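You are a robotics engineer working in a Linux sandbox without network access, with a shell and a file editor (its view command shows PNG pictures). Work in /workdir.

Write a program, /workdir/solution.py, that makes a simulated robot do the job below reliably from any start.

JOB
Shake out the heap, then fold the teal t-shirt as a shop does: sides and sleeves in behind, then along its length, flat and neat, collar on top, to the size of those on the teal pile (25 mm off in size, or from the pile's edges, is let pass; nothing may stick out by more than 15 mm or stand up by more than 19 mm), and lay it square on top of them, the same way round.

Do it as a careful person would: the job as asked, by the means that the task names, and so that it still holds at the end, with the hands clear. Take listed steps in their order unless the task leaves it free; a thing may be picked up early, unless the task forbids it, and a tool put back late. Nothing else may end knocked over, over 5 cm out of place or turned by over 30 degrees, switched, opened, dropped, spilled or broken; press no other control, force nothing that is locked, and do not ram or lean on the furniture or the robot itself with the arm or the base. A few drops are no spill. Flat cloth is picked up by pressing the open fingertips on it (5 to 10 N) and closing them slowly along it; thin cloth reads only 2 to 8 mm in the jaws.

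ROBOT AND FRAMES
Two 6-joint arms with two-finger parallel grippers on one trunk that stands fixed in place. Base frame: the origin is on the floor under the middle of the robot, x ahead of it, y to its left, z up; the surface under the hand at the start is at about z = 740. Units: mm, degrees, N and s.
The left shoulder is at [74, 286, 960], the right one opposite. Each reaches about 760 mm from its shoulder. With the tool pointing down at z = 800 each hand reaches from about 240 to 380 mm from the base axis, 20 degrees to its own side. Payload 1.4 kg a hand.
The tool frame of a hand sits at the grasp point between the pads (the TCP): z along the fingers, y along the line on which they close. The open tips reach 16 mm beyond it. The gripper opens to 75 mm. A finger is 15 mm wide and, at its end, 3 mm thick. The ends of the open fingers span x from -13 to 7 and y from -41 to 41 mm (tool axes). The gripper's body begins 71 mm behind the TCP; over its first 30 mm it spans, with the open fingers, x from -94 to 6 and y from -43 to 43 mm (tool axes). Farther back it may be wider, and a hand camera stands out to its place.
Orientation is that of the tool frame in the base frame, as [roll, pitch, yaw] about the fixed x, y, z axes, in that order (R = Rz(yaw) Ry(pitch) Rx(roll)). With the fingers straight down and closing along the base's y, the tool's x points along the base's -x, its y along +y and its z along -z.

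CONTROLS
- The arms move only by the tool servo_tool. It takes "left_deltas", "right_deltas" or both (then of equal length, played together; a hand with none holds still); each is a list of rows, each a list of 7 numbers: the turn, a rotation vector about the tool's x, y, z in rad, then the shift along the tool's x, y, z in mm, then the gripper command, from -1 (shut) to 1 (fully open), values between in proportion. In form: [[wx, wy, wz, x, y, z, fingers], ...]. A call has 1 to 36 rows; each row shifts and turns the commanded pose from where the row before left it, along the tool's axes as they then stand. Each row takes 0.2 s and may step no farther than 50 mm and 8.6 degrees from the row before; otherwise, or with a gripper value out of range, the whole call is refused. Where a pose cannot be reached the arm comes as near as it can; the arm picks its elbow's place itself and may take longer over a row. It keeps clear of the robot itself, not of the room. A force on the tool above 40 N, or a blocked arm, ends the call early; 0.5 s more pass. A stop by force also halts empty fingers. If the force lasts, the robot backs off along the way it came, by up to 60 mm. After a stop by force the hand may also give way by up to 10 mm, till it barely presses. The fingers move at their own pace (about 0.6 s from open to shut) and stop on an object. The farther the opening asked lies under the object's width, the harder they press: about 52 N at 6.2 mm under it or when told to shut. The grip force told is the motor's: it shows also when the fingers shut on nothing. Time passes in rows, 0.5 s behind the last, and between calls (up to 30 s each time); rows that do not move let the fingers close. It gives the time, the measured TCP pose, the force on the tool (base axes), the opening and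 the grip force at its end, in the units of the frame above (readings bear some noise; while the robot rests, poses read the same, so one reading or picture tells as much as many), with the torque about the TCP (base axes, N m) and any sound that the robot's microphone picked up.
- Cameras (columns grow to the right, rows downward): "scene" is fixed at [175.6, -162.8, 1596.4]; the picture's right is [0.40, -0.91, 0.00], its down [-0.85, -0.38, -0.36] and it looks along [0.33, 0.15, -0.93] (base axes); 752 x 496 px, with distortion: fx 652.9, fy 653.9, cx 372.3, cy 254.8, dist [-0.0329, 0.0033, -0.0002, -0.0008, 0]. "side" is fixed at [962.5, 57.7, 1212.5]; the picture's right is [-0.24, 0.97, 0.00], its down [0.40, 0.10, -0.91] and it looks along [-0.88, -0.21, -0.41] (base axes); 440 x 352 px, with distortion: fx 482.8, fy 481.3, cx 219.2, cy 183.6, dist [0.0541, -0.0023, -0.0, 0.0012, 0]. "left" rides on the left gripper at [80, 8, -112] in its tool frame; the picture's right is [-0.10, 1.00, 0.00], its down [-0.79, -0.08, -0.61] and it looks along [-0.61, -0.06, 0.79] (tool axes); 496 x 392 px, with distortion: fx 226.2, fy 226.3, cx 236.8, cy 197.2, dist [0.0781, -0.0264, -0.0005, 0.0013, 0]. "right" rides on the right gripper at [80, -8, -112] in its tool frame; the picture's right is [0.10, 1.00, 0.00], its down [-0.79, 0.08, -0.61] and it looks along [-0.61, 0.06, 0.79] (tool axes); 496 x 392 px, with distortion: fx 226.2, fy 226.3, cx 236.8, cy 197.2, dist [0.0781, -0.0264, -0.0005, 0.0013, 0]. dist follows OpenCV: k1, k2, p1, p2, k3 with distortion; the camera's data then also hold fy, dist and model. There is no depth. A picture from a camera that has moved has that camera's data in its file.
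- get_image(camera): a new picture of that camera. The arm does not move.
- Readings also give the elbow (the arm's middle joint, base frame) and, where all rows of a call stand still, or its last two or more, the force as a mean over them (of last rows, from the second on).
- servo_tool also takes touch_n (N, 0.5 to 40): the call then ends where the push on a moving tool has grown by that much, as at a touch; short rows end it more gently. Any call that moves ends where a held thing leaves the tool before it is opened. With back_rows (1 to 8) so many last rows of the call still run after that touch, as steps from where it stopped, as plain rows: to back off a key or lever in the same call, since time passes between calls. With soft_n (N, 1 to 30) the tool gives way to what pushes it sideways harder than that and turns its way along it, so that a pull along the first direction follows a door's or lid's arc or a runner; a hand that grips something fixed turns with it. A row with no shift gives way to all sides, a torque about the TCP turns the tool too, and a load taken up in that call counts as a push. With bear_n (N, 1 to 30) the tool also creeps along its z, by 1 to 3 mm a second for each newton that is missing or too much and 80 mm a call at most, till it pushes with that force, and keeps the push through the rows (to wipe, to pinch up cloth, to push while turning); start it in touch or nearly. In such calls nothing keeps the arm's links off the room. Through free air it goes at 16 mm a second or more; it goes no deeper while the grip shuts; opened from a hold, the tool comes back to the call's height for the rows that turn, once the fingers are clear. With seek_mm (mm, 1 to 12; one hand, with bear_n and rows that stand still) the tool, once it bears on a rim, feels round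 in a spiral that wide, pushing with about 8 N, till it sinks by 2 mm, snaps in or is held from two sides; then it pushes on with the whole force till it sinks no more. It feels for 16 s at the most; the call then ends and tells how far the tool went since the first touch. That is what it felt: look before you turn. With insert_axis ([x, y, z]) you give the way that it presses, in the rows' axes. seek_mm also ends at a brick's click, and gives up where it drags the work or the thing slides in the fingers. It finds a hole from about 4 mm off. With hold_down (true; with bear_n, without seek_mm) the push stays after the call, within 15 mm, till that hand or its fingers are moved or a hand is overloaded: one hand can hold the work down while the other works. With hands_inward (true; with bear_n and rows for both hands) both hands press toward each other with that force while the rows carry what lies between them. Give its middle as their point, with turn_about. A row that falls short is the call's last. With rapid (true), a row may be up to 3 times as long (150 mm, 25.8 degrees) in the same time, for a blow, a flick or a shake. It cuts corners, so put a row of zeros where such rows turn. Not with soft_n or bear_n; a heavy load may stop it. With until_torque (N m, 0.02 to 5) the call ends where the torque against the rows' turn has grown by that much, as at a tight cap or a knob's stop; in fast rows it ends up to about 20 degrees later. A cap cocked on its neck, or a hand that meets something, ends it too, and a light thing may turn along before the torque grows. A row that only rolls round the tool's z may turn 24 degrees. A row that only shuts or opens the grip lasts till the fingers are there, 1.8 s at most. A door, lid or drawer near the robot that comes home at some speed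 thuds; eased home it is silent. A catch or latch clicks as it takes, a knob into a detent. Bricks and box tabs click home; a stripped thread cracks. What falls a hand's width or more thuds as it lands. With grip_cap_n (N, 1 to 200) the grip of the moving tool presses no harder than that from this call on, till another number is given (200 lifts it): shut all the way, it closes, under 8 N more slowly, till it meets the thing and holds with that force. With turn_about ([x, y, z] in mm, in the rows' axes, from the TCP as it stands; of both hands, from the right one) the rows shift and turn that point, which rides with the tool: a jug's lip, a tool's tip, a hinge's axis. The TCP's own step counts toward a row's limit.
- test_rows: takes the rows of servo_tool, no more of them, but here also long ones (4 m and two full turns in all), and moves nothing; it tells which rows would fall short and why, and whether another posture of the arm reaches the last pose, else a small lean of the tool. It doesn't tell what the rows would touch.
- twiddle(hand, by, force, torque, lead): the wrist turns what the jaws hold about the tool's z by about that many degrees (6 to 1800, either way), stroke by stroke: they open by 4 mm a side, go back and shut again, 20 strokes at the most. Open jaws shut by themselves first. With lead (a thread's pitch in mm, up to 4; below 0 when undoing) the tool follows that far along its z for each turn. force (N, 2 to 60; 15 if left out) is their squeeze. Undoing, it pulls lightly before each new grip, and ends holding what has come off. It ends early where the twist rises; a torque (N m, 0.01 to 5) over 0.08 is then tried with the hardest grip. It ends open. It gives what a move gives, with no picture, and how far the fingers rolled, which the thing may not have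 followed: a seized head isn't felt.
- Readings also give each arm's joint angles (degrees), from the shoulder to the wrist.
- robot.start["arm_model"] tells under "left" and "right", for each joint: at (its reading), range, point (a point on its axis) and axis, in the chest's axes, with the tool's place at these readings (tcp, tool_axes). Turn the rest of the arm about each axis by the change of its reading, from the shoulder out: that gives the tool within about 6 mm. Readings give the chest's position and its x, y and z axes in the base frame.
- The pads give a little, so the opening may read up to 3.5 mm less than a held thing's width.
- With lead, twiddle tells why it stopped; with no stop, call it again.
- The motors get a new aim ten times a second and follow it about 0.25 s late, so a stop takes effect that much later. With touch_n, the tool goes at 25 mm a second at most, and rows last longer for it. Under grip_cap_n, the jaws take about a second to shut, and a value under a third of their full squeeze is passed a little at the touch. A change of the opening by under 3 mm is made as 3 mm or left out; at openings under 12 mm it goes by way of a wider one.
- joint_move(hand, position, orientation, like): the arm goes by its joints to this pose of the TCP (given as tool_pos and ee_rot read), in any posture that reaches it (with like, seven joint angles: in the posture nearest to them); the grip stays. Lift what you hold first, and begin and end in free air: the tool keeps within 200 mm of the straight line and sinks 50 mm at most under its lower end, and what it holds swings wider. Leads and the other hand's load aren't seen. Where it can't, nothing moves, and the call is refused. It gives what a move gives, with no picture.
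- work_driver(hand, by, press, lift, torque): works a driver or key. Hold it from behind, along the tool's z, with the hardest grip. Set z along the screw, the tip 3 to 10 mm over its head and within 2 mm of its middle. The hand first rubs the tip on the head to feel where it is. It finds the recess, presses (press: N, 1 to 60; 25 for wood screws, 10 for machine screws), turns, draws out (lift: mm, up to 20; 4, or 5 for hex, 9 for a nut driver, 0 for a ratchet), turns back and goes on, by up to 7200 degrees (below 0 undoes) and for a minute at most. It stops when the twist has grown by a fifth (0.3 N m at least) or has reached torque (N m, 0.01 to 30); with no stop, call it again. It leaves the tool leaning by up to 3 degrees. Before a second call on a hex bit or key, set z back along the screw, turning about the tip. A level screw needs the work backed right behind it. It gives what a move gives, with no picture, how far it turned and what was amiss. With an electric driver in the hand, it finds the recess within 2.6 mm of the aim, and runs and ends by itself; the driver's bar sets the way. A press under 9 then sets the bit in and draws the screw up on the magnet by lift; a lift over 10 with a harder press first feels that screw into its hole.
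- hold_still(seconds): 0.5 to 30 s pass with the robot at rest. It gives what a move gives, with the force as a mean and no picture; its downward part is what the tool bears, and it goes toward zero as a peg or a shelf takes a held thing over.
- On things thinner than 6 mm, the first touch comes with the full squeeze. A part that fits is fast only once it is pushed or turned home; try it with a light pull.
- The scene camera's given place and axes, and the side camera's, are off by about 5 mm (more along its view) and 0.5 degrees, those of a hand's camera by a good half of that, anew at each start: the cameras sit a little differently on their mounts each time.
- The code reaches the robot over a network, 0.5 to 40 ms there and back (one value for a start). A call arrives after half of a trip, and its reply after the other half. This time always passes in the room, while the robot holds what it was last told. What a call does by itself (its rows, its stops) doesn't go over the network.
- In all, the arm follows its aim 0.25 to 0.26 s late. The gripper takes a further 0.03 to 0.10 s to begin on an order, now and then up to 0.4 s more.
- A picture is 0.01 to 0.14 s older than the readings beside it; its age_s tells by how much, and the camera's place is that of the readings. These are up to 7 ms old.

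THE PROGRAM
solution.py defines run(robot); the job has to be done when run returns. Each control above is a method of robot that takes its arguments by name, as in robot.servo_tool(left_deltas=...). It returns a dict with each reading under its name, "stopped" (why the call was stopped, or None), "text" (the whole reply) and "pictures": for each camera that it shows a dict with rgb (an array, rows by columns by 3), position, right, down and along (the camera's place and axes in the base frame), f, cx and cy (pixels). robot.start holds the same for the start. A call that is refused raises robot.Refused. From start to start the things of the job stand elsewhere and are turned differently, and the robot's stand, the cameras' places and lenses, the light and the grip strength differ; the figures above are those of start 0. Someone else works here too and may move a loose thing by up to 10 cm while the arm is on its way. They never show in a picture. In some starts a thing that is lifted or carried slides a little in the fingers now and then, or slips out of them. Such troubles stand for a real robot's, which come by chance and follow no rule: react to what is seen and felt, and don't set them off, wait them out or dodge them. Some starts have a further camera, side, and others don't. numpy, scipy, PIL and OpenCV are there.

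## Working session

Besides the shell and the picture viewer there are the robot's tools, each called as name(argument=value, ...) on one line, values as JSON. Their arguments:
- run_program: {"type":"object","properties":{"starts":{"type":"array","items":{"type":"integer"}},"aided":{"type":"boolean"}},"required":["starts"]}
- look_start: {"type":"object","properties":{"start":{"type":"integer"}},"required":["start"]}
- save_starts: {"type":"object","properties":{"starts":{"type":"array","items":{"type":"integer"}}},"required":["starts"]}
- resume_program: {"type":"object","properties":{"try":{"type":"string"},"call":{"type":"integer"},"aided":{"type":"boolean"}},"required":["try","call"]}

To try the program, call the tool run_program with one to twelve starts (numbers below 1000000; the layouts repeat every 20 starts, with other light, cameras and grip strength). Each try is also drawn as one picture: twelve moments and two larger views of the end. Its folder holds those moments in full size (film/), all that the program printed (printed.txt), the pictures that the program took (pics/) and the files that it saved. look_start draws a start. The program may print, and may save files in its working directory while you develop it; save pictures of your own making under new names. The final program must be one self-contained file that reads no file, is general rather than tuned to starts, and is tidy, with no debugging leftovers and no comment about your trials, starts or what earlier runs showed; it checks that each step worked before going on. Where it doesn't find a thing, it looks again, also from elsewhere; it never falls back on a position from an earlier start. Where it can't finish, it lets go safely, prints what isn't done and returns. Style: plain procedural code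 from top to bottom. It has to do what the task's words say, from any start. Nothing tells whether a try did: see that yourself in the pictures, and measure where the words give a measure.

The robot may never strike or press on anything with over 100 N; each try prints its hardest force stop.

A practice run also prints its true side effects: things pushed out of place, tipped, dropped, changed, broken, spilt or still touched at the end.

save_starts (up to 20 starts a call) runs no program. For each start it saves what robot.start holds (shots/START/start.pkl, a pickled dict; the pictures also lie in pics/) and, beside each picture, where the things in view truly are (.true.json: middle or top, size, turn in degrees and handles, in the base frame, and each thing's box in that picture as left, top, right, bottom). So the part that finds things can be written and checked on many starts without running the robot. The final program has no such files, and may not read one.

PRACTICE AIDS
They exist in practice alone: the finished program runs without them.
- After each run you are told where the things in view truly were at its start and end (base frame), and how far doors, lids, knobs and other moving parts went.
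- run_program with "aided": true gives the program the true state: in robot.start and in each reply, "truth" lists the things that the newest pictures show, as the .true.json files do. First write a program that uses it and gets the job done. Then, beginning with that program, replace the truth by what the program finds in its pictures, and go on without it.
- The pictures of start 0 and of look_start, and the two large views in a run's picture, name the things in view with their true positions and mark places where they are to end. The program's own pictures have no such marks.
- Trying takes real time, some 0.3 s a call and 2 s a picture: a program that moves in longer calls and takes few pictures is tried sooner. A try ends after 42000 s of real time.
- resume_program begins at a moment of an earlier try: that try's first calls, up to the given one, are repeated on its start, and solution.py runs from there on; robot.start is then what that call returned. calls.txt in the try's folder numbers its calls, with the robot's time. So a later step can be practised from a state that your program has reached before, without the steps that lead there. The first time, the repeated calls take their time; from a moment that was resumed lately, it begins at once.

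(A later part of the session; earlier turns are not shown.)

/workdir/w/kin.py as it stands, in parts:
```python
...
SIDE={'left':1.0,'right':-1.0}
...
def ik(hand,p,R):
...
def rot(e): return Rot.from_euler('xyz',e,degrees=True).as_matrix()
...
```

run_program(starts=[3], aided=true)

```text
start 3: the program ran to its end; ended at 16 s after 10 calls; force stops 0; side effects: shop shirt is still touched; picture: runs/004_start3/film.png
truly, at the start (base frame, mm): teal t-shirt middle [503.0, -74.0, 784.0], its own corners (two of the hem, then the upper outer ends) [[500.0, 20.0, 744.0], [521.0, -86.0, 742.0], [382.0, 13.0, 752.0], [566.0, -8.0, 741.0]], the middle of its top edge [465.0, -182.0, 745.0], 12% lying open; folded teal t-shirt middle [392.0, -472.0, 777.0], turned -86.0 degrees; folded teal t-shirt middle [398.0, -477.0, 758.0], turned -89.0 degrees; shirt board middle [400.0, -475.0, 744.0], turned -88.0 degrees; smoked cupboard door middle [-67.0, 484.0, 1228.0], turned to 0.0 degrees (shut 0.0, open 110.0)
truly, at the end (base frame, mm): teal t-shirt middle [535.0, -51.0, 1194.0], its own corners (two of the hem, then the upper outer ends) [[520.0, 28.0, 1164.0], [448.0, -14.0, 1091.0], [512.0, -62.0, 948.0], [572.0, 11.0, 1054.0]], the middle of its top edge [546.0, -121.0, 1040.0], 8% lying open; smoked cupboard door middle [-67.0, 484.0, 1228.0], turned to 0.0 degrees (shut 0.0, open 110.0)
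truly, parts that move: smoked cupboard door turns from 0 (shut) to 110 (open) degrees: 0 at the start, 0 to 0 on the way, 0 at the end
. ] [ 0.   0.  -0.1] [-0.8, 0.8, -0.3] 75.0 [1.8, -5.5, 0.0, 106.4, 79.0, 90.5, 1.3]
    right err [1.1 1.7 5. ] [ 0.3 -0.4 -0.1] [-0.4, -0.4, 1.0] 6.6 [27.0, 46.2, 0.0, 70.7, 42.6, 88.9, -2.7]
    {'name': 'teal t-shirt', 'centre': [503.0, -73.0, 782.0], 'corners': [[579.0, 12.0, 743.0], [361.0, -2.0, 747.0], [425.0, -179.0, 750.0], [575.0, -141.0, 802.0]], 'top_z': 873.0, 'own_corners': [[500.0, 20.0, 744.0], [521.0, -86.0, 742.0], [381.0, 12.0, 751.0], [566.0, -8.0, 741.0]], 'lies_open': 0.12, 'neck': [465.0, -182.0, 745.0]}
real 13.5 sim 13.7 None []
    left err [ 0.  -0.1  0. ] [ 0.   0.  -0.1] [0.2, 0.1, 0.7] 75.0 [1.9, -5.5, 0.0, 106.4, 79.0, 90.5, 1.3]
    right err [ -1.7   1.  -17.5] [-1.3  2.4 -0. ] [3.0, 1.8, 0.5] 6.6 [26.6, 19.2, 0.0, 68.9, 44.7, 87.4, -2.2]
    {'name': 'teal t-shirt', 'centre': [526.0, -52.0, 907.0], 'corners': [[547.0, 53.0, 879.0], [409.0, -40.0, 751.0], [509.0, -162.0, 748.0], [666.0, -80.0, 783.0]], 'top_z': 1118.0, 'own_corners': [[526.0, 35.0, 869.0], [466.0, 19.0, 807.0], [411.0, -27.0, 753.0], [580.0, 4.0, 753.0]], 'lies_open': 0.1, 'neck': [545.0, -144.0, 758.0]}
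real 15.7 sim 15.8 None []
    left err [ 0.  -0.1  0. ] [ 0.   0.  -0.1] [-0.1, 0.4, 0.1] 75.0 [1.8, -5.5, 0.0, 106.4, 79.0, 90.5, 1.3]
    right err [  1.3   0.4 -96.5] [-6.9 12.5  0. ] [-1.4, -1.0, -3.1] 6.6 [25.5, 25.7, 0.0, 18.6, 50.0, 85.6, 0.0]
    {'name': 'teal t-shirt', 'centre': [535.0, -51.0, 1191.0], 'corners': [[543.0, 51.0, 1174.0], [443.0, -8.0, 1107.0], [482.0, -130.0, 1077.0], [653.0, -88.0, 1071.0]], 'top_z': 1402.0, 'own_corners': [[519.0, 29.0, 1162.0], [449.0, -14.0, 1088.0], [507.0, -62.0, 946.0], [569.0, 11.0, 1051.0]], 'lies_open': 0.08, 'neck': [545.0, -121.0, 1036.0]}
real 0.6 sim None None ['side']
taken
    {'name': 'teal t-shirt', 'centre': [535.0, -51.0, 1192.0], 'corners': [[543.0, 50.0, 1174.0], [443.0, -8.0, 1108.0], [482.0, -129.0, 1078.0], [654.0, -88.0, 1072.0]], 'top_z': 1403.0, 'own_corners': [[519.0, 29.0, 1162.0], [449.0, -14.0, 1088.0], [509.0, -62.0, 946.0], [570.0, 11.0, 1051.0]], 'lies_open': 0.08, 'neck': [545.0, -121.0, 1037.0]}
real 0.5 sim None None ['left']
taken
    {'name': 'teal t-shirt', 'centre': [535.0, -51.0, 1193.0], 'corners': [[539.0, 52.0, 1183.0], [443.0, -9.0, 1109.0], [483.0, -129.0, 1079.0], [654.0, -88.0, 1074.0]], 'top_z': 1404.0, 'own_corners': [[519.0, 28.0, 1164.0], [449.0, -14.0, 1090.0], [511.0, -62.0, 948.0], [571.0, 11.0, 1053.0]], 'lies_open': 0.08, 'neck': [546.0, -121.0, 1039.0]}
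```

```bash
cd /workdir; cut -c1-250 runs/004_start3/printed.txt | grep -v "'name'"; ls -R runs/004_start3; cat runs/004_start3/calls.txt | cut -c1-200
```

```text
/workdir/runs/004_start3 ['.link', 'solution.py', 'printed.txt', 'pics'] solution.py 2
['Refused', 'start']
real 0.9 sim 1.8 None []
    left err [0. 0. 0.] [ 0.   0.  -0.1] [0.0, -0.3, 0.4] 75.0 [1.8, -5.5, 0.0, 106.4, 79.0, 90.5, 1.3]
    right err [-0.7 -1.1  2.4] [-0.1  0.6 -0.6] [-4.0, -2.1, -1.2] 75.0 [26.9, 51.0, 0.0, 30.0, 79.6, 89.0, -2.3]
real 0.5 sim None None ['scene']
taken
real 1.1 sim 4.3 None []
    left err [ 0.  -0.1  0. ] [ 0.   0.  -0.1] [0.2, 0.3, 0.1] 75.0 [1.8, -5.5, 0.0, 106.4, 79.0, 90.5, 1.3]
    right err [0.9 0.9 4.3] [ 0.2 -0.1 -0.4] [0.3, 0.0, 0.6] 75.0 [27.0, 50.8, 0.0, 30.0, 79.1, 89.0, -2.5]
real 0.3 sim 5.1 None []
    left err [ 0.  -0.1  0. ] [ 0.   0.  -0.1] [0.4, -0.2, -0.2] 75.0 [1.8, -5.5, 0.0, 106.4, 79.0, 90.5, 1.3]
    right err [0.9 0.9 4.3] [ 0.2 -0.1 -0.4] [0.8, 0.3, -0.2] 75.0 [27.0, 50.8, 0.0, 30.0, 79.1, 89.0, -2.5]
real 5.0 sim 6.4 None []
    left err [ 0.  -0.1  0. ] [ 0.   0.  -0.1] [-0.9, -0.1, -0.4] 75.0 [1.8, -5.5, 0.0, 106.4, 79.0, 90.5, 1.3]
    right err [ 4.5  3.8 11.5] [ 0.7 -1.2 -0.3] [1.0, 0.4, 1.9] 75.0 [27.1, 45.9, 0.0, 69.8, 42.9, 89.0, -2.4]
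real 41.0 sim 12.0 None []
    left err [ 0.  -0.1  0. ] [ 0.   0.  -0.1] [-0.8, 0.8, -0.3] 75.0 [1.8, -5.5, 0.0, 106.4, 79.0, 90.5, 1.3]
    right err [1.1 1.7 5. ] [ 0.3 -0.4 -0.1] [-0.4, -0.4, 1.0] 6.6 [27.0, 46.2, 0.0, 70.7, 42.6, 88.9, -2.7]
real 13.5 sim 13.7 None []
    left err [ 0.  -0.1  0. ] [ 0.   0.  -0.1] [0.2, 0.1, 0.7] 75.0 [1.9, -5.5, 0.0, 106.4, 79.0, 90.5, 1.3]
    right err [ -1.7   1.  -17.5] [-1.3  2.4 -0. ] [3.0, 1.8, 0.5] 6.6 [26.6, 19.2, 0.0, 68.9, 44.7, 87.4, -2.2]
real 15.7 sim 15.8 None []
    left err [ 0.  -0.1  0. ] [ 0.   0.  -0.1] [-0.1, 0.4, 0.1] 75.0 [1.8, -5.5, 0.0, 106.4, 79.0, 90.5, 1.3]
    right err [  1.3   0.4 -96.5] [-6.9 12.5  0. ] [-1.4, -1.0, -3.1] 6.6 [25.5, 25.7, 0.0, 18.6, 50.0, 85.6, 0.0]
real 0.6 sim None None ['side']
taken
real 0.5 sim None None ['left']
taken
runs/004_start3:
calls.txt
film
film.png
pics
printed.txt
solution.py

runs/004_start3/film:
00_0s.png
01_0s.png
02_2s.png
03_2s.png
04_2s.png
05_2s.png
06_12s.png
07_12s.png
08_12s.png
09_12s.png
10_16s.png
11_16s.png

runs/004_start3/pics:
000_left.json
000_left.png
000_right.json
000_right.png
000_scene.json
000_scene.png
000_side.json
000_side.png
002_scene.json
002_scene.png
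010_side.json
010_side.png
011_left.json
011_left.png
1 1.8 s servo_tool
2 1.8 s get_image
3 4.3 s hold_still
4 5.1 s servo_tool
5 6.4 s servo_tool
6 12.0 s servo_tool
7 13.7 s servo_tool
8 15.8 s servo_tool
9 15.9 s get_image
10 15.9 s get_image
```

View /workdir/runs/004_start3/film.png

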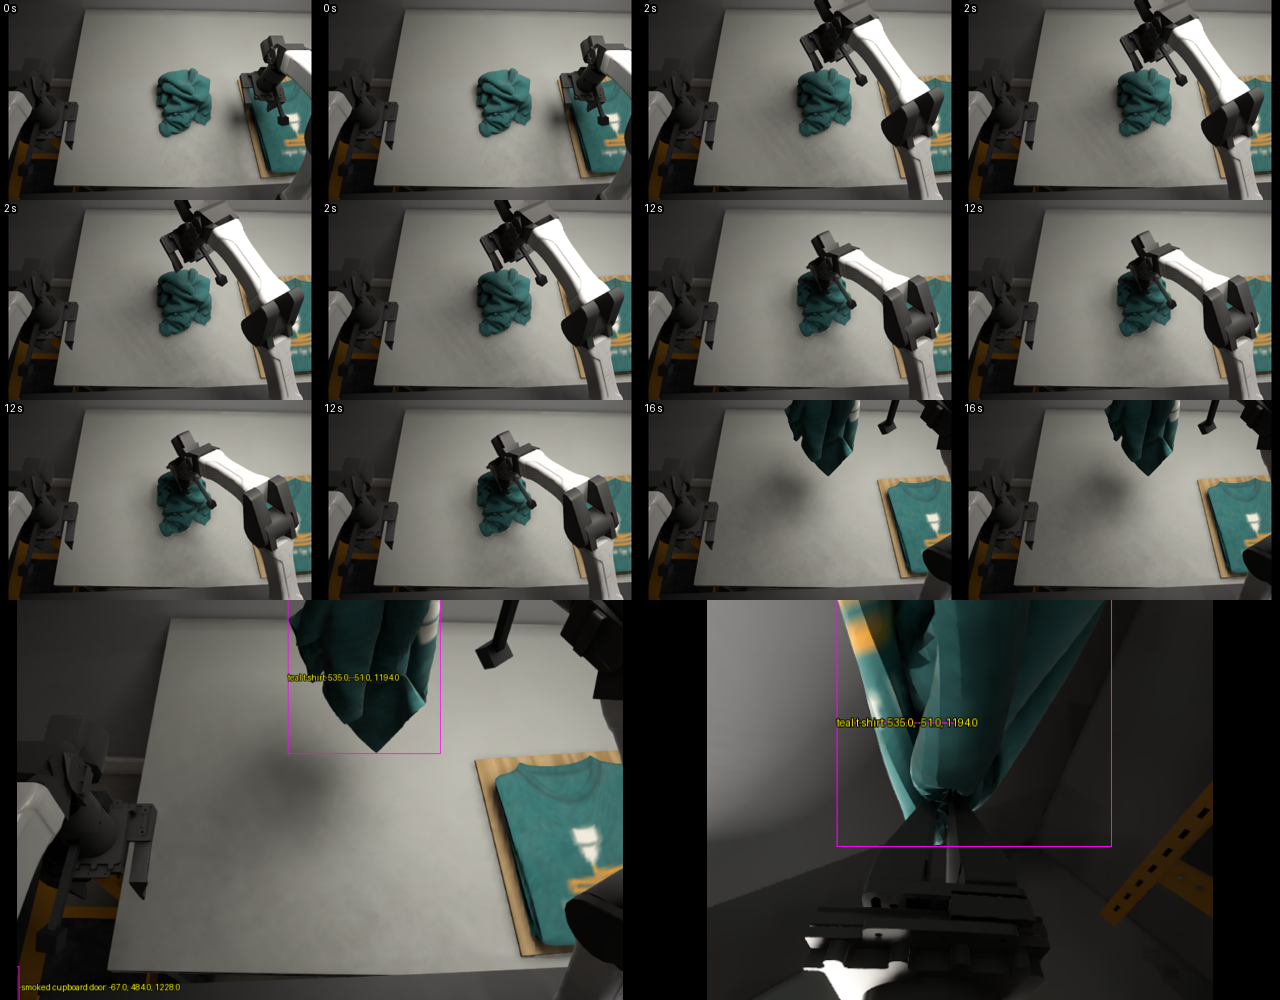

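```bash
cd /workdir; cat > w/dev.py <<'E'
import numpy as np, time, os, sys, pickle
from scipy.spatial.transform import Rotation as Rot
from kin import *
DOWN=np.diag([-1.,1,-1])
def rz(a): return Rot.from_euler('z',a,degrees=True).as_matrix()
def ry(a): return Rot.from_euler('y',a,degrees=True).as_matrix()
def rx(a): return Rot.from_euler('x',a,degrees=True).as_matrix()
def tool(az,tilt,roll=0,lat=0): return rz(az)@ry(-tilt)@rx(lat)@DOWN@rz(roll)
def fk(hand,q):
    a,q2,q3,q4,lat,q6=np.radians(q)
    er=np.array([np.cos(a),np.sin(a),0]); et=np.array([-np.sin(a),np.cos(a),0]); ez=np.array([0,0,1.])
    d=lambda t:np.sin(t)*er+np.cos(t)*ez
    phi=q2+q3+q4
    W=np.array([60,300*SIDE[hand],960])+20*er+264*d(q2)+252.3*d(q2+q3-np.radians(13.76))+74*d(phi)
    z=np.cos(lat)*d(phi)+np.sin(lat)*et; x0=np.cos(phi)*er-np.sin(phi)*ez; y0=np.cross(z,x0)
    x=np.cos(q6)*x0+np.sin(q6)*y0
    return W+166.2*z+44.4*x,np.stack([x,np.cross(z,x),z],1)
def ok(hand,p,R,m=3):
    q,D=ik(hand,np.array(p,float),R)
    return D<513 and -88+m<q[1]<118-m and 2<q[2]<175-m and abs(q[3])<88-m and abs(q[4])<88-m and abs(q[5])<118-m
def azim(hand,p): return np.degrees(np.arctan2(p[1]-300*SIDE[hand],p[0]-60))
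def auto(hand,p,roll=0,mint=0):
    for t in range(int(mint),170,1):
        R=tool(azim(hand,p),t,roll)
        if ok(hand,p,R): return R
    raise Exception(f'unreachable {hand} {p}')
class Dev:
    def __init__(s,robot,resume=None):
        s.robot=robot; st=s.last=robot.start; s.n=0; s.t0=time.time()
        s.cmd={h:[np.array(st[h+'_tool_pos'],float),rot(st[h+'_ee_rot']),1.0 if st[h+'_grip_width']>30 else -1.0] for h in SIDE}
        s.truth=None; s.note(st)
    def note(s,r):
        for t in r.get('truth',[]):
            if t['name']=='teal t-shirt': s.truth=t
    def show(s,r,t0,hands):
        s.n+=1; s.note(r)
        print(f"#{s.n} real {time.time()-t0:.1f} sim {r.get('time_s')} {r['stopped'] or ''}")
        if 'time_s' in r:
            s.last=r
            for h in hands:
                print('   ',h[0],r[h+'_tool_pos'],'err',(np.array(r[h+'_tool_pos'])-s.cmd[h][0]).round(1),np.degrees(Rot.from_matrix(rot(r[h+'_ee_rot'])@s.cmd[h][1].T).as_rotvec()).round(1),'F',r[h+'_contact_force'],'w',r[h+'_grip_width'])
        sys.stdout.flush()
    def pt(s):
        t=s.truth
        if t: print('    T',[[int(v) for v in c] for c in t['own_corners']],'neck',t['neck'],'open',t['lies_open'],'top',t['top_z'])
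    def sync(s,h):
        s.cmd[h][0]=np.array(s.last[h+'_tool_pos'],float); s.cmd[h][1]=rot(s.last[h+'_ee_rot'])
    def rows(s,paths,**k):
        """paths: hand -> list of (p,R,g), one per row"""
        n=len(next(iter(paths.values())))
        for i0 in range(0,n,36):
            kk=dict(k)
            for h,path in paths.items():
                rows=[]
                for p,R,g in path[i0:i0+36]:
                    p0,R0,g0=s.cmd[h]; g=g0 if g is None else g
                    rows.append([*map(float,Rot.from_matrix(R0.T@R).as_rotvec()),*map(float,R0.T@(np.array(p,float)-p0)),float(g)])
                    s.cmd[h]=[np.array(p,float),R,g]
                kk[h+'_deltas']=rows
            t0=time.time(); r=s.robot.servo_tool(**kk); s.show(r,t0,paths)
            if r['stopped']:
                for h in paths: s.sync(h)
                break
        return r
    def path(s,step=45,deg=8,**k):
        """hand=[(p,R,g),...] waypoints, same count for both"""
        tg={h:k.pop(h) for h in list(k) if h in SIDE}
        cur={h:s.cmd[h] for h in tg}; out={h:[] for h in tg}
        for j in range(len(next(iter(tg.values())))):
            n=1; nx={}
            for h in tg:
                p,R,g=tg[h][j]; p=cur[h][0] if p is None else np.array(p,float); R=cur[h][1] if R is None else R
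                nx[h]=(p,R,g)
                n=max(n,int(np.ceil(np.linalg.norm(p-cur[h][0])/step)),int(np.ceil(np.degrees(Rot.from_matrix(cur[h][1].T@R).magnitude())/deg)))
            for h in tg:
                p,R,g=nx[h]; w=Rot.from_matrix(cur[h][1].T@R).as_rotvec()
                for i in range(1,n+1): out[h].append((cur[h][0]+(p-cur[h][0])*i/n,cur[h][1]@Rot.from_rotvec(w*i/n).as_matrix(),g))
                cur[h]=nx[h]
        return s.rows(out,**k)
    def go(s,step=45,**k):
        return s.path(step=step,**{a:([b] if a in SIDE else b) for a,b in k.items()})
    def goq(s,**k):
        """joint-space straight line"""
        tg={h:k.pop(h) for h in list(k) if h in SIDE}; wp={}
        for h,(q,g) in tg.items():
            q0=ik(h,*s.cmd[h][:2])[0]
            wp[h]=[(*fk(h,q0+(np.array(q)-q0)*i/3),g) for i in (1,2,3)]
        return s.path(**wp,**k)
    def pic(s,c):
        t0=time.time(); r=s.robot.get_image(camera=c); s.n+=1; s.note(r); return r['pictures'][c]
    def hold(s,t):
        t0=time.time(); r=s.robot.hold_still(seconds=t); s.show(r,t0,SIDE); return r
E
cat > solution.py <<'E'
import sys; sys.path.insert(0,'/workdir/w')
from dev import *
def run(robot):
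    print('T0',time.time())
    d=Dev(robot)
    for h in SIDE:
        p=d.cmd[h][0].copy(); p[2]=max(p[2],990)
        d.go(**{h:(p,None,1)})
    d.goq(left=([0,-10,70,80,0,0],1),right=([0,-10,70,80,0,0],1))
    d.hold(1); d.pic('scene'); d.pic('left'); d.pic('right')
    for a,q3,q4,lat,ro in ((-45,70,84,0,0),(-45,50,84,0,0),(-10,50,84,-10,90),(-40,50,84,-10,90),(-60,50,84,10,-90),(-30,50,84,10,-90),(0,70,80,0,0)):
        d.goq(left=([a,0,q3,q4,lat,ro],1),right=([0,-10,70,80,0,0],1)); d.hold(1); d.pic('left')
    for a,q3,q4,lat,ro in ((-45,70,84,0,0),(-45,50,84,0,0),(-10,50,84,-10,90),(-40,50,84,-10,90),(-60,50,84,10,-90),(-30,50,84,10,-90),(0,70,80,0,0),(30,90,80,0,0)):
        d.goq(right=([-a,0,q3,q4,-lat,-ro],1)); d.hold(1); d.pic('right')
    p=np.array([400,200,900.]); R=auto('left',p)
    d.go(left=(p,R,1))
    for i in range(4):
        d.go(left=(p+[0,0,40],R,1)); d.go(left=(p,R,1))
    d.go(left=([400,200,790],R,1))
    r=d.go(left=([400,200,730],R,1),touch_n=5); print(r['text'])
    d.hold(1); d.pic('scene'); d.pic('left')
    r=d.rows({'left':[(d.cmd['left'][0],d.cmd['left'][1],1)]*3},bear_n=7); print(r['text'])
    r=d.rows({'left':[(d.cmd['left'][0],d.cmd['left'][1],-1)]},bear_n=7); 
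    d.hold(1)
    d.go(left=([400,200,900],R,1))
    print('T1',time.time())
E
```

```text
(no output)
```

run_program(starts=[3,7,13,4,19,0], aided=true)

```text
start 3: the program ran to its end; ended at 81 s after 70 calls; force stops 0; side effects: none; picture: runs/005_start3/film.png
truly, at the start (base frame, mm): teal t-shirt middle [503.0, -74.0, 784.0], its own corners (two of the hem, then the upper outer ends) [[500.0, 20.0, 744.0], [521.0, -86.0, 742.0], [382.0, 13.0, 752.0], [566.0, -8.0, 741.0]], the middle of its top edge [465.0, -182.0, 745.0], 12% lying open; folded teal t-shirt middle [392.0, -472.0, 777.0], turned -86.0 degrees; folded teal t-shirt middle [398.0, -477.0, 758.0], turned -89.0 degrees; shirt board middle [400.0, -475.0, 744.0], turned -88.0 degrees; smoked cupboard door middle [-67.0, 484.0, 1228.0], turned to 0.0 degrees (shut 0.0, open 110.0)
truly, at the end (base frame, mm): teal t-shirt middle [503.0, -74.0, 784.0], its own corners (two of the hem, then the upper outer ends) [[500.0, 20.0, 744.0], [521.0, -86.0, 742.0], [382.0, 13.0, 752.0], [566.0, -8.0, 741.0]], the middle of its top edge [465.0, -182.0, 745.0], 12% lying open; folded teal t-shirt middle [392.0, -472.0, 777.0], turned -86.0 degrees; folded teal t-shirt middle [398.0, -477.0, 758.0], turned -89.0 degrees; shirt board middle [400.0, -475.0, 744.0], turned -88.0 degrees
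truly, parts that move: smoked cupboard door turns from 0 (shut) to 110 (open) degrees: 0 at the start, 0 to 0 on the way, 0 at the end
e_s: 74.5
left_tool_pos: [403.1, 197.9, 756.8]
left_ee_rot: [179.8, 0.7, 163.6]
left_contact_force: [1.2, 0.1, -0.1]
left_moment: [-0.03, 0.02, 0.01]
left_grip_width: 75.0
left_grip_force: 0.1
left_joint angles: [16.7, 43.1, 0.0, 98.7, 37.5, 90.2, 0.2]
left_elbow: [252.0, 243.0, 1153.0]
right_tool_pos: [288.3, -429.5, 1044.0]
right_ee_rot: [180.0, 10.7, 150.0]
right_contact_force: [-0.7, -0.2, 0.2]
right_moment: [-0.01, 0.01, 0.03]
right_grip_width: 75.0
right_grip_force: 0.1
right_joint angles: [-29.6, -0.7, 0.0, 89.7, 80.3, 90.0, 0.3]
right_elbow: [74.8, -307.9, 1223.9]
left joints allow a turn about the tool's z of: [120.0, -120.0]
chest position: [-0.0, 0.2, 960.1]
chest axes: [[1.0, 0.0, 0.0], [0.0, 1.0, 0.0], [0.0, 0.0, 1.0]]
stopped in row 2 (left hand): the force on the tool changed by as much as was asked; the commanded pose now lies on the row's line, as far along as the tool got
#64 real 0.8 sim 76.0 
    l [403.1, 197.8, 756.8] err [ 0.  -0.1  0. ] [0. 0. 0.] F [0.2, -0.3, 0.7] w 75.0
    r [288.3, -429.5, 1044.0] err [0.5 2.  4.2] [-0.3 -0.6  0. ] F [-0.5, -0.1, 0.1] w 75.0
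#67 real 0.7 sim 77.2 
    l [403.5, 197.8, 755.9] err [ 0.4 -0.1 -0.9] [-0.  -0.1 -0. ] F [-1.1, 0.7, 3.0] w 75.0
time_s: 77.2
left_tool_pos: [403.5, 197.8, 755.9]
left_ee_rot: [179.8, 0.8, 163.6]
left_contact_force: [-1.1, 0.7, 3.0]
left_mean force: [-0.97, 0.33, 2.52]
left_moment: [-0.05, 0.08, 0.01]
left_grip_width: 75.0
left_grip_force: 0.0
left_joint angles: [16.6, 43.2, 0.0, 98.7, 37.4, 90.2, 0.2]
left_elbow: [252.0, 243.0, 1153.0]
right_tool_pos: [288.3, -429.5, 1044.0]
right_ee_rot: [180.0, 10.7, 150.0]
right_contact_force: [-0.7, 0.5, 0.0]
right_mean force: [-0.09, 0.08, 0.02]
right_moment: [0.01, -0.01, -0.02]
right_grip_width: 75.0
right_grip_force: 0.1
right_joint angles: [-29.6, -0.7, 0.0, 89.7, 80.3, 90.0, 0.3]
right_elbow: [74.8, -307.9, 1223.9]
left joints allow a turn about the tool's z of: [120.0, -120.0]
chest position: [-0.0, 0.2, 960.1]
chest axes: [[1.0, 0.0, 0.0], [0.0, 1.0, 0.0], [0.0, 0.0, 1.0]]
#68 real 0.7 sim 78.4 
    l [404.3, 193.9, 755.5] err [ 1.2 -4.  -1.3] [-1.2 -0.2  0.1] F [1.4, -0.4, 5.5] w 0.0
#69 real 0.9 sim 79.9 
    l [404.3, 193.9, 755.5] err [ 1.2 -4.  -1.3] [-1.2 -0.2  0.1] F [0.6, -1.0, 5.6] w 0.0
    r [288.3, -429.5, 1044.0] err [0.5 2.  4.2] [-0.3 -0.6  0. ] F [-0.2, -0.3, -0.9] w 75.0
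#70 real 0.7 sim 81.2 
    l [397.0, 198.7, 881.9] err [ -3.   -1.3 -18.1] [-0.2  0.9 -0. ] F [0.0, -0.3, -1.3] w 75.0
T1 1798985183.613726

start 7: the program ran to its end; ended at 82 s after 70 calls; force stops 0; side effects: none; picture: runs/005_start7/film.png
truly, at the start (base frame, mm): teal t-shirt middle [452.0, -151.0, 784.0], its own corners (two of the hem, then the upper outer ends) [[442.0, -245.0, 744.0], [436.0, -137.0, 742.0], [560.0, -255.0, 752.0], [380.0, -207.0, 741.0]], the middle of its top edge [505.0, -50.0, 745.0], 12% lying open; folded teal t-shirt middle [326.0, -578.0, 777.0], turned -88.0 degrees; folded teal t-shirt middle [333.0, -583.0, 758.0], turned -90.0 degrees; shirt board middle [334.0, -582.0, 744.0], turned -89.0 degrees
truly, at the end (base frame, mm): teal t-shirt middle [452.0, -151.0, 784.0], its own corners (two of the hem, then the upper outer ends) [[442.0, -245.0, 744.0], [436.0, -137.0, 742.0], [560.0, -255.0, 752.0], [380.0, -207.0, 741.0]], the middle of its top edge [505.0, -50.0, 745.0], 12% lying open; folded teal t-shirt middle [326.0, -578.0, 777.0], turned -88.0 degrees; folded teal t-shirt middle [333.0, -583.0, 758.0], turned -90.0 degrees; shirt board middle [334.0, -582.0, 744.0], turned -89.0 degrees
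truly, parts that move: smoked cupboard door turns from 0 (shut) to 110 (open) degrees: 0 at the start, 0 to 0 on the way, 0 at the end
ime_s: 75.0
left_tool_pos: [402.2, 200.1, 756.1]
left_ee_rot: [179.7, 0.8, 163.8]
left_contact_force: [0.2, -0.2, -0.2]
left_moment: [0.02, 0.02, 0.0]
left_grip_width: 75.1
left_grip_force: 0.0
left_joint angles: [16.4, 42.9, 0.0, 99.3, 37.1, 90.3, 0.2]
left_elbow: [251.0, 243.9, 1153.9]
right_tool_pos: [288.4, -432.0, 1039.8]
right_ee_rot: [-179.5, 9.9, 150.4]
right_contact_force: [-0.5, -0.4, 1.1]
right_moment: [-0.02, 0.0, -0.01]
right_grip_width: 75.1
right_grip_force: 0.0
right_joint angles: [-29.7, 0.2, 0.0, 89.8, 80.1, 90.5, -0.1]
right_elbow: [78.1, -310.0, 1224.0]
left joints allow a turn about the tool's z of: [120.0, -120.0]
chest position: [0.0, -0.2, 959.8]
chest axes: [[1.0, 0.0, 0.0], [0.0, 1.0, 0.0], [0.0, 0.0, 1.0]]
stopped in row 2 (left hand): the force on the tool changed by as much as was asked; the commanded pose now lies on the row's line, as far along as the tool got
#64 real 0.7 sim 76.5 
    l [402.2, 200.1, 756.1] err [0. 0. 0.] [0. 0. 0.] F [0.3, 0.2, -0.3] w 75.1
    r [288.4, -432.0, 1039.8] err [ 0.6 -0.5  0. ] [-0.4  0.3  0.3] F [-0.4, 1.2, -0.3] w 75.1
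#67 real 0.7 sim 77.8 
    l [402.6, 200.7, 755.2] err [ 0.4  0.6 -0.9] [ 0.  -0.   0.1] F [-0.8, 0.5, 3.1] w 75.1
time_s: 77.8
left_tool_pos: [402.6, 200.7, 755.2]
left_ee_rot: [179.7, 0.8, 163.9]
left_contact_force: [-0.8, 0.5, 3.1]
left_mean force: [-0.58, 0.19, 2.38]
left_moment: [-0.03, 0.04, -0.01]
left_grip_width: 75.1
left_grip_force: 0.1
left_joint angles: [16.3, 42.9, 0.0, 99.3, 36.9, 90.3, 0.2]
left_elbow: [251.9, 243.9, 1152.9]
right_tool_pos: [288.4, -432.0, 1039.8]
right_ee_rot: [-179.5, 9.9, 150.4]
right_contact_force: [0.6, -0.3, -0.3]
right_mean force: [0.24, 0.33, 0.2]
right_moment: [-0.03, 0.01, 0.01]
right_grip_width: 75.1
right_grip_force: 0.0
right_joint angles: [-29.7, 0.2, 0.0, 89.8, 80.1, 90.5, -0.1]
right_elbow: [78.1, -310.0, 1224.0]
left joints allow a turn about the tool's z of: [120.0, -120.0]
chest position: [0.0, -0.2, 959.8]
chest axes: [[1.0, 0.0, 0.0], [0.0, 1.0, 0.0], [0.0, 0.0, 1.0]]
#68 real 0.9 sim 79.1 
    l [404.0, 198.0, 754.8] err [ 1.8 -2.1 -1.3] [-0.8 -0.2  0.2] F [-1.5, -0.8, 4.1] w 0.0
#69 real 0.9 sim 80.7 
    l [404.0, 198.0, 754.8] err [ 1.8 -2.1 -1.3] [-0.8 -0.2  0.2] F [-1.5, 0.4, 4.3] w 0.0
    r [288.4, -432.0, 1039.8] err [ 0.6 -0.5  0. ] [-0.4  0.3  0.3] F [-0.5, 0.3, 0.3] w 75.1
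#70 real 0.7 sim 82.0 
    l [397.6, 200.1, 883.8] err [ -2.4   0.1 -16.2] [-0.2  0.9  0.1] F [-2.5, 0.4, -0.8] w 74.9
T1 1798985185.7081523

start 13: the program ran to its end; ended at 80 s after 70 calls; force stops 0; side effects: none; picture: runs/005_start13/film.png
truly, at the start (base frame, mm): teal t-shirt middle [526.0, 46.0, 784.0], its own corners (two of the hem, then the upper outer ends) [[502.0, 137.0, 744.0], [546.0, 39.0, 742.0], [388.0, 103.0, 752.0], [573.0, 125.0, 741.0]], the middle of its top edge [514.0, -67.0, 745.0], 12% lying open; folded teal t-shirt middle [569.0, -344.0, 777.0], turned -72.0 degrees; folded teal t-shirt middle [576.0, -347.0, 758.0], turned -75.0 degrees; shirt board middle [578.0, -345.0, 744.0], turned -73.0 degrees
truly, at the end (base frame, mm): teal t-shirt middle [526.0, 46.0, 784.0], its own corners (two of the hem, then the upper outer ends) [[502.0, 137.0, 744.0], [546.0, 39.0, 742.0], [388.0, 103.0, 752.0], [573.0, 125.0, 741.0]], the middle of its top edge [514.0, -67.0, 745.0], 12% lying open; folded teal t-shirt middle [569.0, -344.0, 777.0], turned -72.0 degrees; folded teal t-shirt middle [576.0, -347.0, 758.0], turned -75.0 degrees; shirt board middle [578.0, -345.0, 744.0], turned -73.0 degrees
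w 75.1
time_s: 73.0
left_tool_pos: [399.5, 199.5, 757.5]
left_ee_rot: [179.8, 0.4, 163.5]
left_contact_force: [0.8, 0.7, 0.2]
left_moment: [0.0, 0.0, 0.0]
left_grip_width: 75.1
left_grip_force: 0.0
left_joint angles: [16.6, 42.5, 0.0, 99.5, 37.5, 90.2, 0.1]
left_elbow: [250.1, 243.0, 1155.0]
right_tool_pos: [288.4, -430.6, 1042.4]
right_ee_rot: [179.9, 10.6, 150.2]
right_contact_force: [-0.1, 0.1, 0.4]
right_moment: [-0.01, -0.02, 0.0]
right_grip_width: 75.1
right_grip_force: 0.0
right_joint angles: [-29.8, -0.4, 0.0, 89.8, 80.0, 89.9, 0.0]
right_elbow: [76.1, -308.9, 1223.9]
left joints allow a turn about the tool's z of: [120.0, -120.0]
chest position: [-0.0, 0.1, 959.9]
chest axes: [[1.0, 0.0, 0.0], [0.0, 1.0, 0.0], [0.0, 0.0, 1.0]]
stopped in row 2 (left hand): the force on the tool changed by as much as was asked; the commanded pose now lies on the row's line, as far along as the tool got
#64 real 0.7 sim 74.5 
    l [399.5, 199.5, 757.5] err [0. 0. 0.] [0. 0. 0.] F [1.1, -0.3, -0.3] w 75.1
    r [288.4, -430.6, 1042.4] err [0.6 0.9 2.6] [-0.2 -0.6  0.2] F [-0.6, -0.1, -0.4] w 75.1
#67 real 0.6 sim 75.7 
    l [401.3, 198.6, 757.0] err [ 1.8 -0.9 -0.5] [-0.1 -0.5  0. ] F [-1.2, 0.3, 3.3] w 75.1
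time_s: 75.7
left_tool_pos: [401.3, 198.6, 757.0]
left_ee_rot: [179.8, 0.9, 163.5]
left_contact_force: [-1.2, 0.3, 3.3]
left_mean force: [-0.49, 0.2, 2.62]
left_moment: [0.08, -0.03, -0.01]
left_grip_width: 75.1
left_grip_force: 0.0
left_joint angles: [16.6, 42.6, 0.0, 99.6, 37.0, 90.2, 0.2]
left_elbow: [249.8, 243.1, 1153.9]
right_tool_pos: [288.4, -430.6, 1042.4]
right_ee_rot: [179.9, 10.6, 150.2]
right_contact_force: [-0.7, 0.8, 0.5]
right_mean force: [0.44, 0.18, 0.14]
right_moment: [0.02, 0.02, 0.0]
right_grip_width: 75.1
right_grip_force: 0.1
right_joint angles: [-29.8, -0.4, 0.0, 89.8, 80.0, 89.9, 0.0]
right_elbow: [76.1, -308.9, 1223.9]
left joints allow a turn about the tool's z of: [120.0, -120.0]
chest position: [-0.0, 0.1, 959.9]
chest axes: [[1.0, 0.0, 0.0001], [0.0, 1.0, 0.0], [-0.0001, 0.0, 1.0]]
#68 real 0.9 sim 77.0 
    l [402.6, 201.3, 756.4] err [ 3.1  1.8 -1.1] [ 0.6 -0.9 -0.1] F [0.0, 0.8, 4.4] w 0.0
#69 real 0.8 sim 78.5 
    l [402.6, 201.3, 756.4] err [ 3.1  1.8 -1.1] [ 0.6 -0.9 -0.1] F [-1.6, -0.1, 4.6] w 0.0
    r [288.4, -430.6, 1042.4] err [0.6 0.9 2.6] [-0.2 -0.6  0.2] F [0.0, 0.2, 0.3] w 75.1
#70 real 0.7 sim 79.9 
    l [399.6, 201.8, 885.2] err [ -0.4   1.8 -14.8] [ 0.3  0.6 -0. ] F [-1.0, 1.0, -0.7] w 74.8
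T1 1798985184.067035

start 4: the program ran to its end; ended at 81 s after 70 calls; force stops 0; side effects: none; picture: runs/005_start4/film.png
truly, at the start (base frame, mm): teal t-shirt middle [514.0, -155.0, 784.0], its own corners (two of the hem, then the upper outer ends) [[525.0, -61.0, 744.0], [530.0, -169.0, 742.0], [407.0, -51.0, 752.0], [586.0, -99.0, 741.0]], the middle of its top edge [461.0, -256.0, 745.0], 12% lying open; smoked cupboard door middle [33.0, 481.0, 1228.0], turned to 0.0 degrees (shut 0.0, open 110.0)
truly, at the end (base frame, mm): teal t-shirt middle [514.0, -155.0, 784.0], its own corners (two of the hem, then the upper outer ends) [[525.0, -61.0, 744.0], [530.0, -169.0, 742.0], [407.0, -51.0, 752.0], [586.0, -99.0, 741.0]], the middle of its top edge [461.0, -256.0, 745.0], 12% lying open; folded teal t-shirt middle [337.0, -593.0, 777.0], turned -94.0 degrees; folded teal t-shirt middle [343.0, -599.0, 758.0], turned -97.0 degrees; shirt board middle [345.0, -598.0, 744.0], turned -95.0 degrees
truly, parts that move: smoked cupboard door turns from 0 (shut) to 110 (open) degrees: 0 at the start, 0 to 0 on the way, 0 at the end
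74.4
left_tool_pos: [402.2, 200.8, 757.0]
left_ee_rot: [179.8, 0.4, 163.9]
left_contact_force: [-0.2, -0.7, 0.6]
left_moment: [0.01, 0.03, -0.01]
left_grip_width: 75.0
left_grip_force: 0.0
left_joint angles: [16.3, 43.0, 0.0, 98.9, 37.7, 90.2, 0.1]
left_elbow: [252.1, 243.9, 1153.2]
right_tool_pos: [288.8, -431.9, 1043.2]
right_ee_rot: [-179.9, 10.6, 150.0]
right_contact_force: [-0.3, -0.1, 0.4]
right_moment: [-0.04, -0.01, 0.01]
right_grip_width: 75.0
right_grip_force: 0.2
right_joint angles: [-29.9, -0.3, 0.0, 89.5, 80.1, 90.1, 0.0]
right_elbow: [76.0, -308.9, 1224.0]
left joints allow a turn about the tool's z of: [120.0, -120.0]
chest position: [0.3, -0.0, 959.9]
chest axes: [[1.0, 0.0, 0.0], [0.0, 1.0, 0.0], [0.0, 0.0, 1.0]]
stopped in row 2 (left hand): the force on the tool changed by as much as was asked; the commanded pose now lies on the row's line, as far along as the tool got
#64 real 1.0 sim 75.9 
    l [402.2, 200.8, 756.9] err [ 0.   0.  -0.1] [0. 0. 0.] F [0.0, -0.4, 0.9] w 75.0
    r [288.8, -431.9, 1043.2] err [ 1.  -0.4  3.4] [-0.4 -0.5 -0. ] F [-0.3, -0.3, -0.1] w 75.0
#67 real 0.7 sim 77.1 
    l [403.7, 200.6, 756.1] err [ 1.5 -0.2 -0.9] [-0.1 -0.4 -0. ] F [-2.4, -0.3, 4.0] w 75.0
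time_s: 77.1
left_tool_pos: [403.7, 200.6, 756.1]
left_ee_rot: [179.8, 0.8, 163.9]
left_contact_force: [-2.4, -0.3, 4.0]
left_mean force: [-1.35, 0.24, 2.77]
left_moment: [-0.1, 0.04, 0.05]
left_grip_width: 75.0
left_grip_force: 0.0
left_joint angles: [16.2, 43.0, 0.0, 98.9, 37.2, 90.2, 0.1]
left_elbow: [252.1, 243.9, 1153.2]
right_tool_pos: [288.8, -431.9, 1043.2]
right_ee_rot: [-179.9, 10.6, 150.0]
right_contact_force: [0.3, 0.3, 0.1]
right_mean force: [0.11, 0.01, -0.31]
right_moment: [0.0, 0.0, -0.02]
right_grip_width: 75.0
right_grip_force: 0.0
right_joint angles: [-29.9, -0.3, 0.0, 89.5, 80.1, 90.1, 0.0]
right_elbow: [76.0, -308.9, 1224.0]
left joints allow a turn about the tool's z of: [120.0, -120.0]
chest position: [0.3, -0.0, 959.9]
chest axes: [[1.0, 0.0, 0.0], [0.0, 1.0, 0.0], [0.0, 0.0, 1.0]]
#68 real 0.8 sim 78.2 
    l [405.4, 197.6, 755.5] err [ 3.2 -3.2 -1.5] [-0.9 -0.8  0.2] F [0.1, -0.9, 4.5] w 0.0
#69 real 1.0 sim 79.8 
    l [405.4, 197.6, 755.5] err [ 3.2 -3.2 -1.5] [-0.9 -0.8  0.2] F [-0.2, 0.3, 4.7] w 0.0
    r [288.8, -431.9, 1043.2] err [ 1.  -0.4  3.4] [-0.4 -0.5 -0. ] F [0.0, -0.3, -0.2] w 75.0
#70 real 0.7 sim 81.1 
    l [398.1, 202.8, 883.4] err [ -1.9   2.8 -16.6] [0.4 0.4 0.2] F [-0.6, 0.0, -1.1] w 74.5
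T1 1798985184.3873851

start 19: the program ran to its end; ended at 80 s after 70 calls; force stops 0; side effects: none; picture: runs/005_start19/film.png
truly, at the start (base frame, mm): teal t-shirt middle [534.0, 63.0, 784.0], its own corners (two of the hem, then the upper outer ends) [[506.0, 153.0, 744.0], [555.0, 57.0, 742.0], [394.0, 115.0, 752.0], [578.0, 143.0, 741.0]], the middle of its top edge [527.0, -51.0, 745.0], 12% lying open
truly, at the end (base frame, mm): teal t-shirt middle [534.0, 63.0, 784.0], its own corners (two of the hem, then the upper outer ends) [[506.0, 153.0, 744.0], [555.0, 57.0, 742.0], [394.0, 115.0, 752.0], [578.0, 143.0, 741.0]], the middle of its top edge [527.0, -51.0, 745.0], 12% lying open; folded teal t-shirt middle [531.0, -369.0, 777.0], turned -70.0 degrees; folded teal t-shirt middle [539.0, -372.0, 758.0], turned -72.0 degrees; shirt board middle [540.0, -370.0, 744.0], turned -71.0 degrees
5.0
time_s: 73.3
left_tool_pos: [403.1, 199.2, 756.3]
left_ee_rot: [179.9, 0.9, 163.9]
left_contact_force: [0.0, 0.1, 2.0]
left_moment: [-0.03, 0.04, 0.02]
left_grip_width: 75.0
left_grip_force: 0.0
left_joint angles: [16.4, 42.9, 0.0, 99.1, 37.1, 90.1, 0.2]
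left_elbow: [252.0, 244.0, 1153.0]
right_tool_pos: [290.0, -431.0, 1043.3]
right_ee_rot: [-180.0, 10.8, 150.7]
right_contact_force: [-0.3, 0.2, -0.1]
right_moment: [-0.03, -0.02, 0.02]
right_grip_width: 75.0
right_grip_force: 0.0
right_joint angles: [-29.7, -0.3, 0.0, 89.4, 80.0, 89.9, -0.4]
right_elbow: [76.0, -309.1, 1224.2]
left joints allow a turn about the tool's z of: [120.0, -120.0]
chest position: [-0.1, -0.1, 959.9]
chest axes: [[1.0, 0.0, 0.0], [0.0, 1.0, 0.0], [0.0, 0.0, 1.0]]
stopped in row 2 (left hand): the force on the tool changed by as much as was asked; the commanded pose now lies on the row's line, as far along as the tool got
#64 real 0.8 sim 74.8 
    l [403.1, 199.2, 756.3] err [0. 0. 0.] [0. 0. 0.] F [0.3, 0.1, 2.1] w 75.0
    r [290.0, -431.0, 1043.3] err [2.2 0.5 3.5] [-0.4 -0.7  0.7] F [-0.3, -0.3, -0.3] w 75.0
#67 real 0.7 sim 76.0 
    l [403.3, 199.2, 755.7] err [ 0.2  0.  -0.6] [0. 0. 0.] F [-1.8, 0.0, 3.1] w 74.8
time_s: 76.0
left_tool_pos: [403.3, 199.2, 755.7]
left_ee_rot: [179.9, 0.9, 163.9]
left_contact_force: [-1.8, 0.0, 3.1]
left_mean force: [-0.99, 0.5, 2.78]
left_moment: [-0.07, -0.01, -0.03]
left_grip_width: 74.8
left_grip_force: 0.0
left_joint angles: [16.4, 43.0, 0.0, 99.1, 37.0, 90.1, 0.2]
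left_elbow: [252.0, 244.0, 1153.0]
right_tool_pos: [290.0, -431.0, 1043.3]
right_ee_rot: [-180.0, 10.8, 150.7]
right_contact_force: [0.3, -0.8, -0.5]
right_mean force: [0.02, 0.12, 0.07]
right_moment: [0.03, 0.0, 0.01]
right_grip_width: 75.0
right_grip_force: 0.0
right_joint angles: [-29.7, -0.3, 0.0, 89.4, 80.0, 89.9, -0.4]
right_elbow: [76.0, -309.1, 1224.2]
left joints allow a turn about the tool's z of: [120.0, -120.0]
chest position: [-0.1, -0.1, 959.9]
chest axes: [[1.0, 0.0, 0.0], [0.0, 1.0, 0.0], [0.0, 0.0, 1.0]]
#68 real 0.7 sim 77.1 
    l [405.2, 193.5, 754.4] err [ 2.1 -5.7 -1.9] [-1.3 -0.5  0.2] F [-1.6, -0.3, 2.9] w 0.0
#69 real 0.8 sim 78.6 
    l [405.2, 193.5, 754.5] err [ 2.1 -5.7 -1.8] [-1.3 -0.5  0.2] F [-0.6, -0.5, 3.9] w 0.0
    r [290.0, -431.0, 1043.3] err [2.2 0.5 3.5] [-0.4 -0.7  0.7] F [0.8, 0.1, -0.6] w 75.0
#70 real 0.7 sim 79.9 
    l [396.8, 199.0, 883.1] err [ -3.2  -1.  -16.9] [ 0.   0.8 -0. ] F [-1.7, 0.8, -1.6] w 75.0
T1 1798985183.4128556

start 0: the program ran to its end; ended at 81 s after 70 calls; force stops 0; side effects: none; picture: runs/005_start0/film.png
truly, at the start (base frame, mm): teal t-shirt middle [497.0, -159.0, 784.0], its own corners (two of the hem, then the upper outer ends) [[482.0, -252.0, 744.0], [482.0, -144.0, 742.0], [599.0, -268.0, 752.0], [422.0, -211.0, 741.0]], the middle of its top edge [556.0, -61.0, 745.0], 12% lying open; folded teal t-shirt middle [355.0, -511.0, 777.0], turned -103.0 degrees; folded teal t-shirt middle [360.0, -518.0, 758.0], turned -105.0 degrees; shirt board middle [362.0, -517.0, 744.0], turned -104.0 degrees
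truly, at the end (base frame, mm): teal t-shirt middle [497.0, -159.0, 784.0], its own corners (two of the hem, then the upper outer ends) [[482.0, -252.0, 744.0], [482.0, -144.0, 742.0], [599.0, -268.0, 752.0], [422.0, -211.0, 741.0]], the middle of its top edge [556.0, -61.0, 745.0], 12% lying open; folded teal t-shirt middle [355.0, -511.0, 777.0], turned -103.0 degrees; folded teal t-shirt middle [360.0, -518.0, 758.0], turned -105.0 degrees; shirt board middle [362.0, -517.0, 744.0], turned -104.0 degrees
truly, parts that move: smoked cupboard door turns from 0 (shut) to 110 (open) degrees: 0 at the start, 0 to 0 on the way, 0 at the end
eft_tool_pos: [403.5, 200.5, 756.0]
left_ee_rot: [179.8, 0.5, 163.9]
left_contact_force: [-0.3, -1.1, 0.2]
left_moment: [0.0, 0.03, -0.04]
left_grip_width: 75.0
left_grip_force: 0.1
left_joint angles: [16.2, 43.2, 0.0, 98.7, 37.6, 90.2, 0.1]
left_elbow: [253.1, 244.0, 1152.1]
right_tool_pos: [287.4, -433.6, 1043.7]
right_ee_rot: [-179.8, 10.7, 149.8]
right_contact_force: [0.3, 0.7, 0.0]
right_moment: [0.02, -0.03, 0.0]
right_grip_width: 75.0
right_grip_force: 0.1
right_joint angles: [-30.3, -0.4, 0.0, 89.4, 80.2, 90.2, -0.1]
right_elbow: [76.1, -308.9, 1224.2]
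left joints allow a turn about the tool's z of: [120.0, -120.0]
chest position: [-0.2, 0.1, 960.1]
chest axes: [[1.0, 0.0, 0.0], [0.0, 1.0, 0.0], [0.0, 0.0, 1.0]]
stopped in row 2 (left hand): the force on the tool changed by as much as was asked; the commanded pose now lies on the row's line, as far along as the tool got
#64 real 0.9 sim 76.1 
    l [403.6, 200.5, 756.0] err [0.1 0.  0. ] [-0.  -0.1  0. ] F [0.3, 0.4, 0.3] w 75.0
    r [287.4, -433.6, 1043.7] err [-0.4 -2.1  3.9] [-0.5 -0.5 -0.2] F [-0.2, 0.0, 0.6] w 75.0
#67 real 0.7 sim 77.3 
    l [404.9, 200.3, 755.3] err [ 1.4 -0.2 -0.7] [-0.1 -0.3 -0. ] F [-1.6, 0.6, 3.6] w 75.0
time_s: 77.3
left_tool_pos: [404.9, 200.3, 755.3]
left_ee_rot: [179.8, 0.8, 163.9]
left_contact_force: [-1.6, 0.6, 3.6]
left_mean force: [-0.92, 0.54, 2.7]
left_moment: [0.06, 0.0, 0.02]
left_grip_width: 75.0
left_grip_force: 0.0
left_joint angles: [16.2, 43.3, 0.0, 98.7, 37.2, 90.2, 0.1]
left_elbow: [253.1, 244.0, 1152.1]
right_tool_pos: [287.4, -433.6, 1043.7]
right_ee_rot: [-179.8, 10.7, 149.8]
right_contact_force: [-0.1, -0.4, 0.6]
right_mean force: [-0.06, 0.2, 0.12]
right_moment: [-0.02, -0.01, 0.0]
right_grip_width: 75.0
right_grip_force: 0.0
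right_joint angles: [-30.3, -0.4, 0.0, 89.4, 80.2, 90.2, -0.1]
right_elbow: [76.1, -308.9, 1224.2]
left joints allow a turn about the tool's z of: [120.0, -120.0]
chest position: [-0.2, 0.1, 960.1]
chest axes: [[1.0, 0.0, 0.0001], [0.0, 1.0, 0.0], [-0.0001, 0.0, 1.0]]
#68 real 0.8 sim 78.4 
    l [406.2, 200.0, 755.7] err [ 2.7 -0.5 -0.3] [-0.2 -0.7  0.1] F [-1.3, 0.1, 3.3] w 0.0
#69 real 0.9 sim 80.0 
    l [406.2, 200.0, 755.7] err [ 2.7 -0.5 -0.3] [-0.2 -0.7  0.1] F [0.1, -0.1, 3.8] w 0.0
    r [287.4, -433.6, 1043.7] err [-0.4 -2.1  3.9] [-0.5 -0.5 -0.2] F [-0.8, 0.2, -0.2] w 75.0
#70 real 0.7 sim 81.3 
    l [398.2, 200.3, 883.4] err [ -1.8   0.3 -16.6] [-0.2  0.6 -0.1] F [1.3, -0.2, -2.1] w 75.0
T1 1798985184.6299121
```

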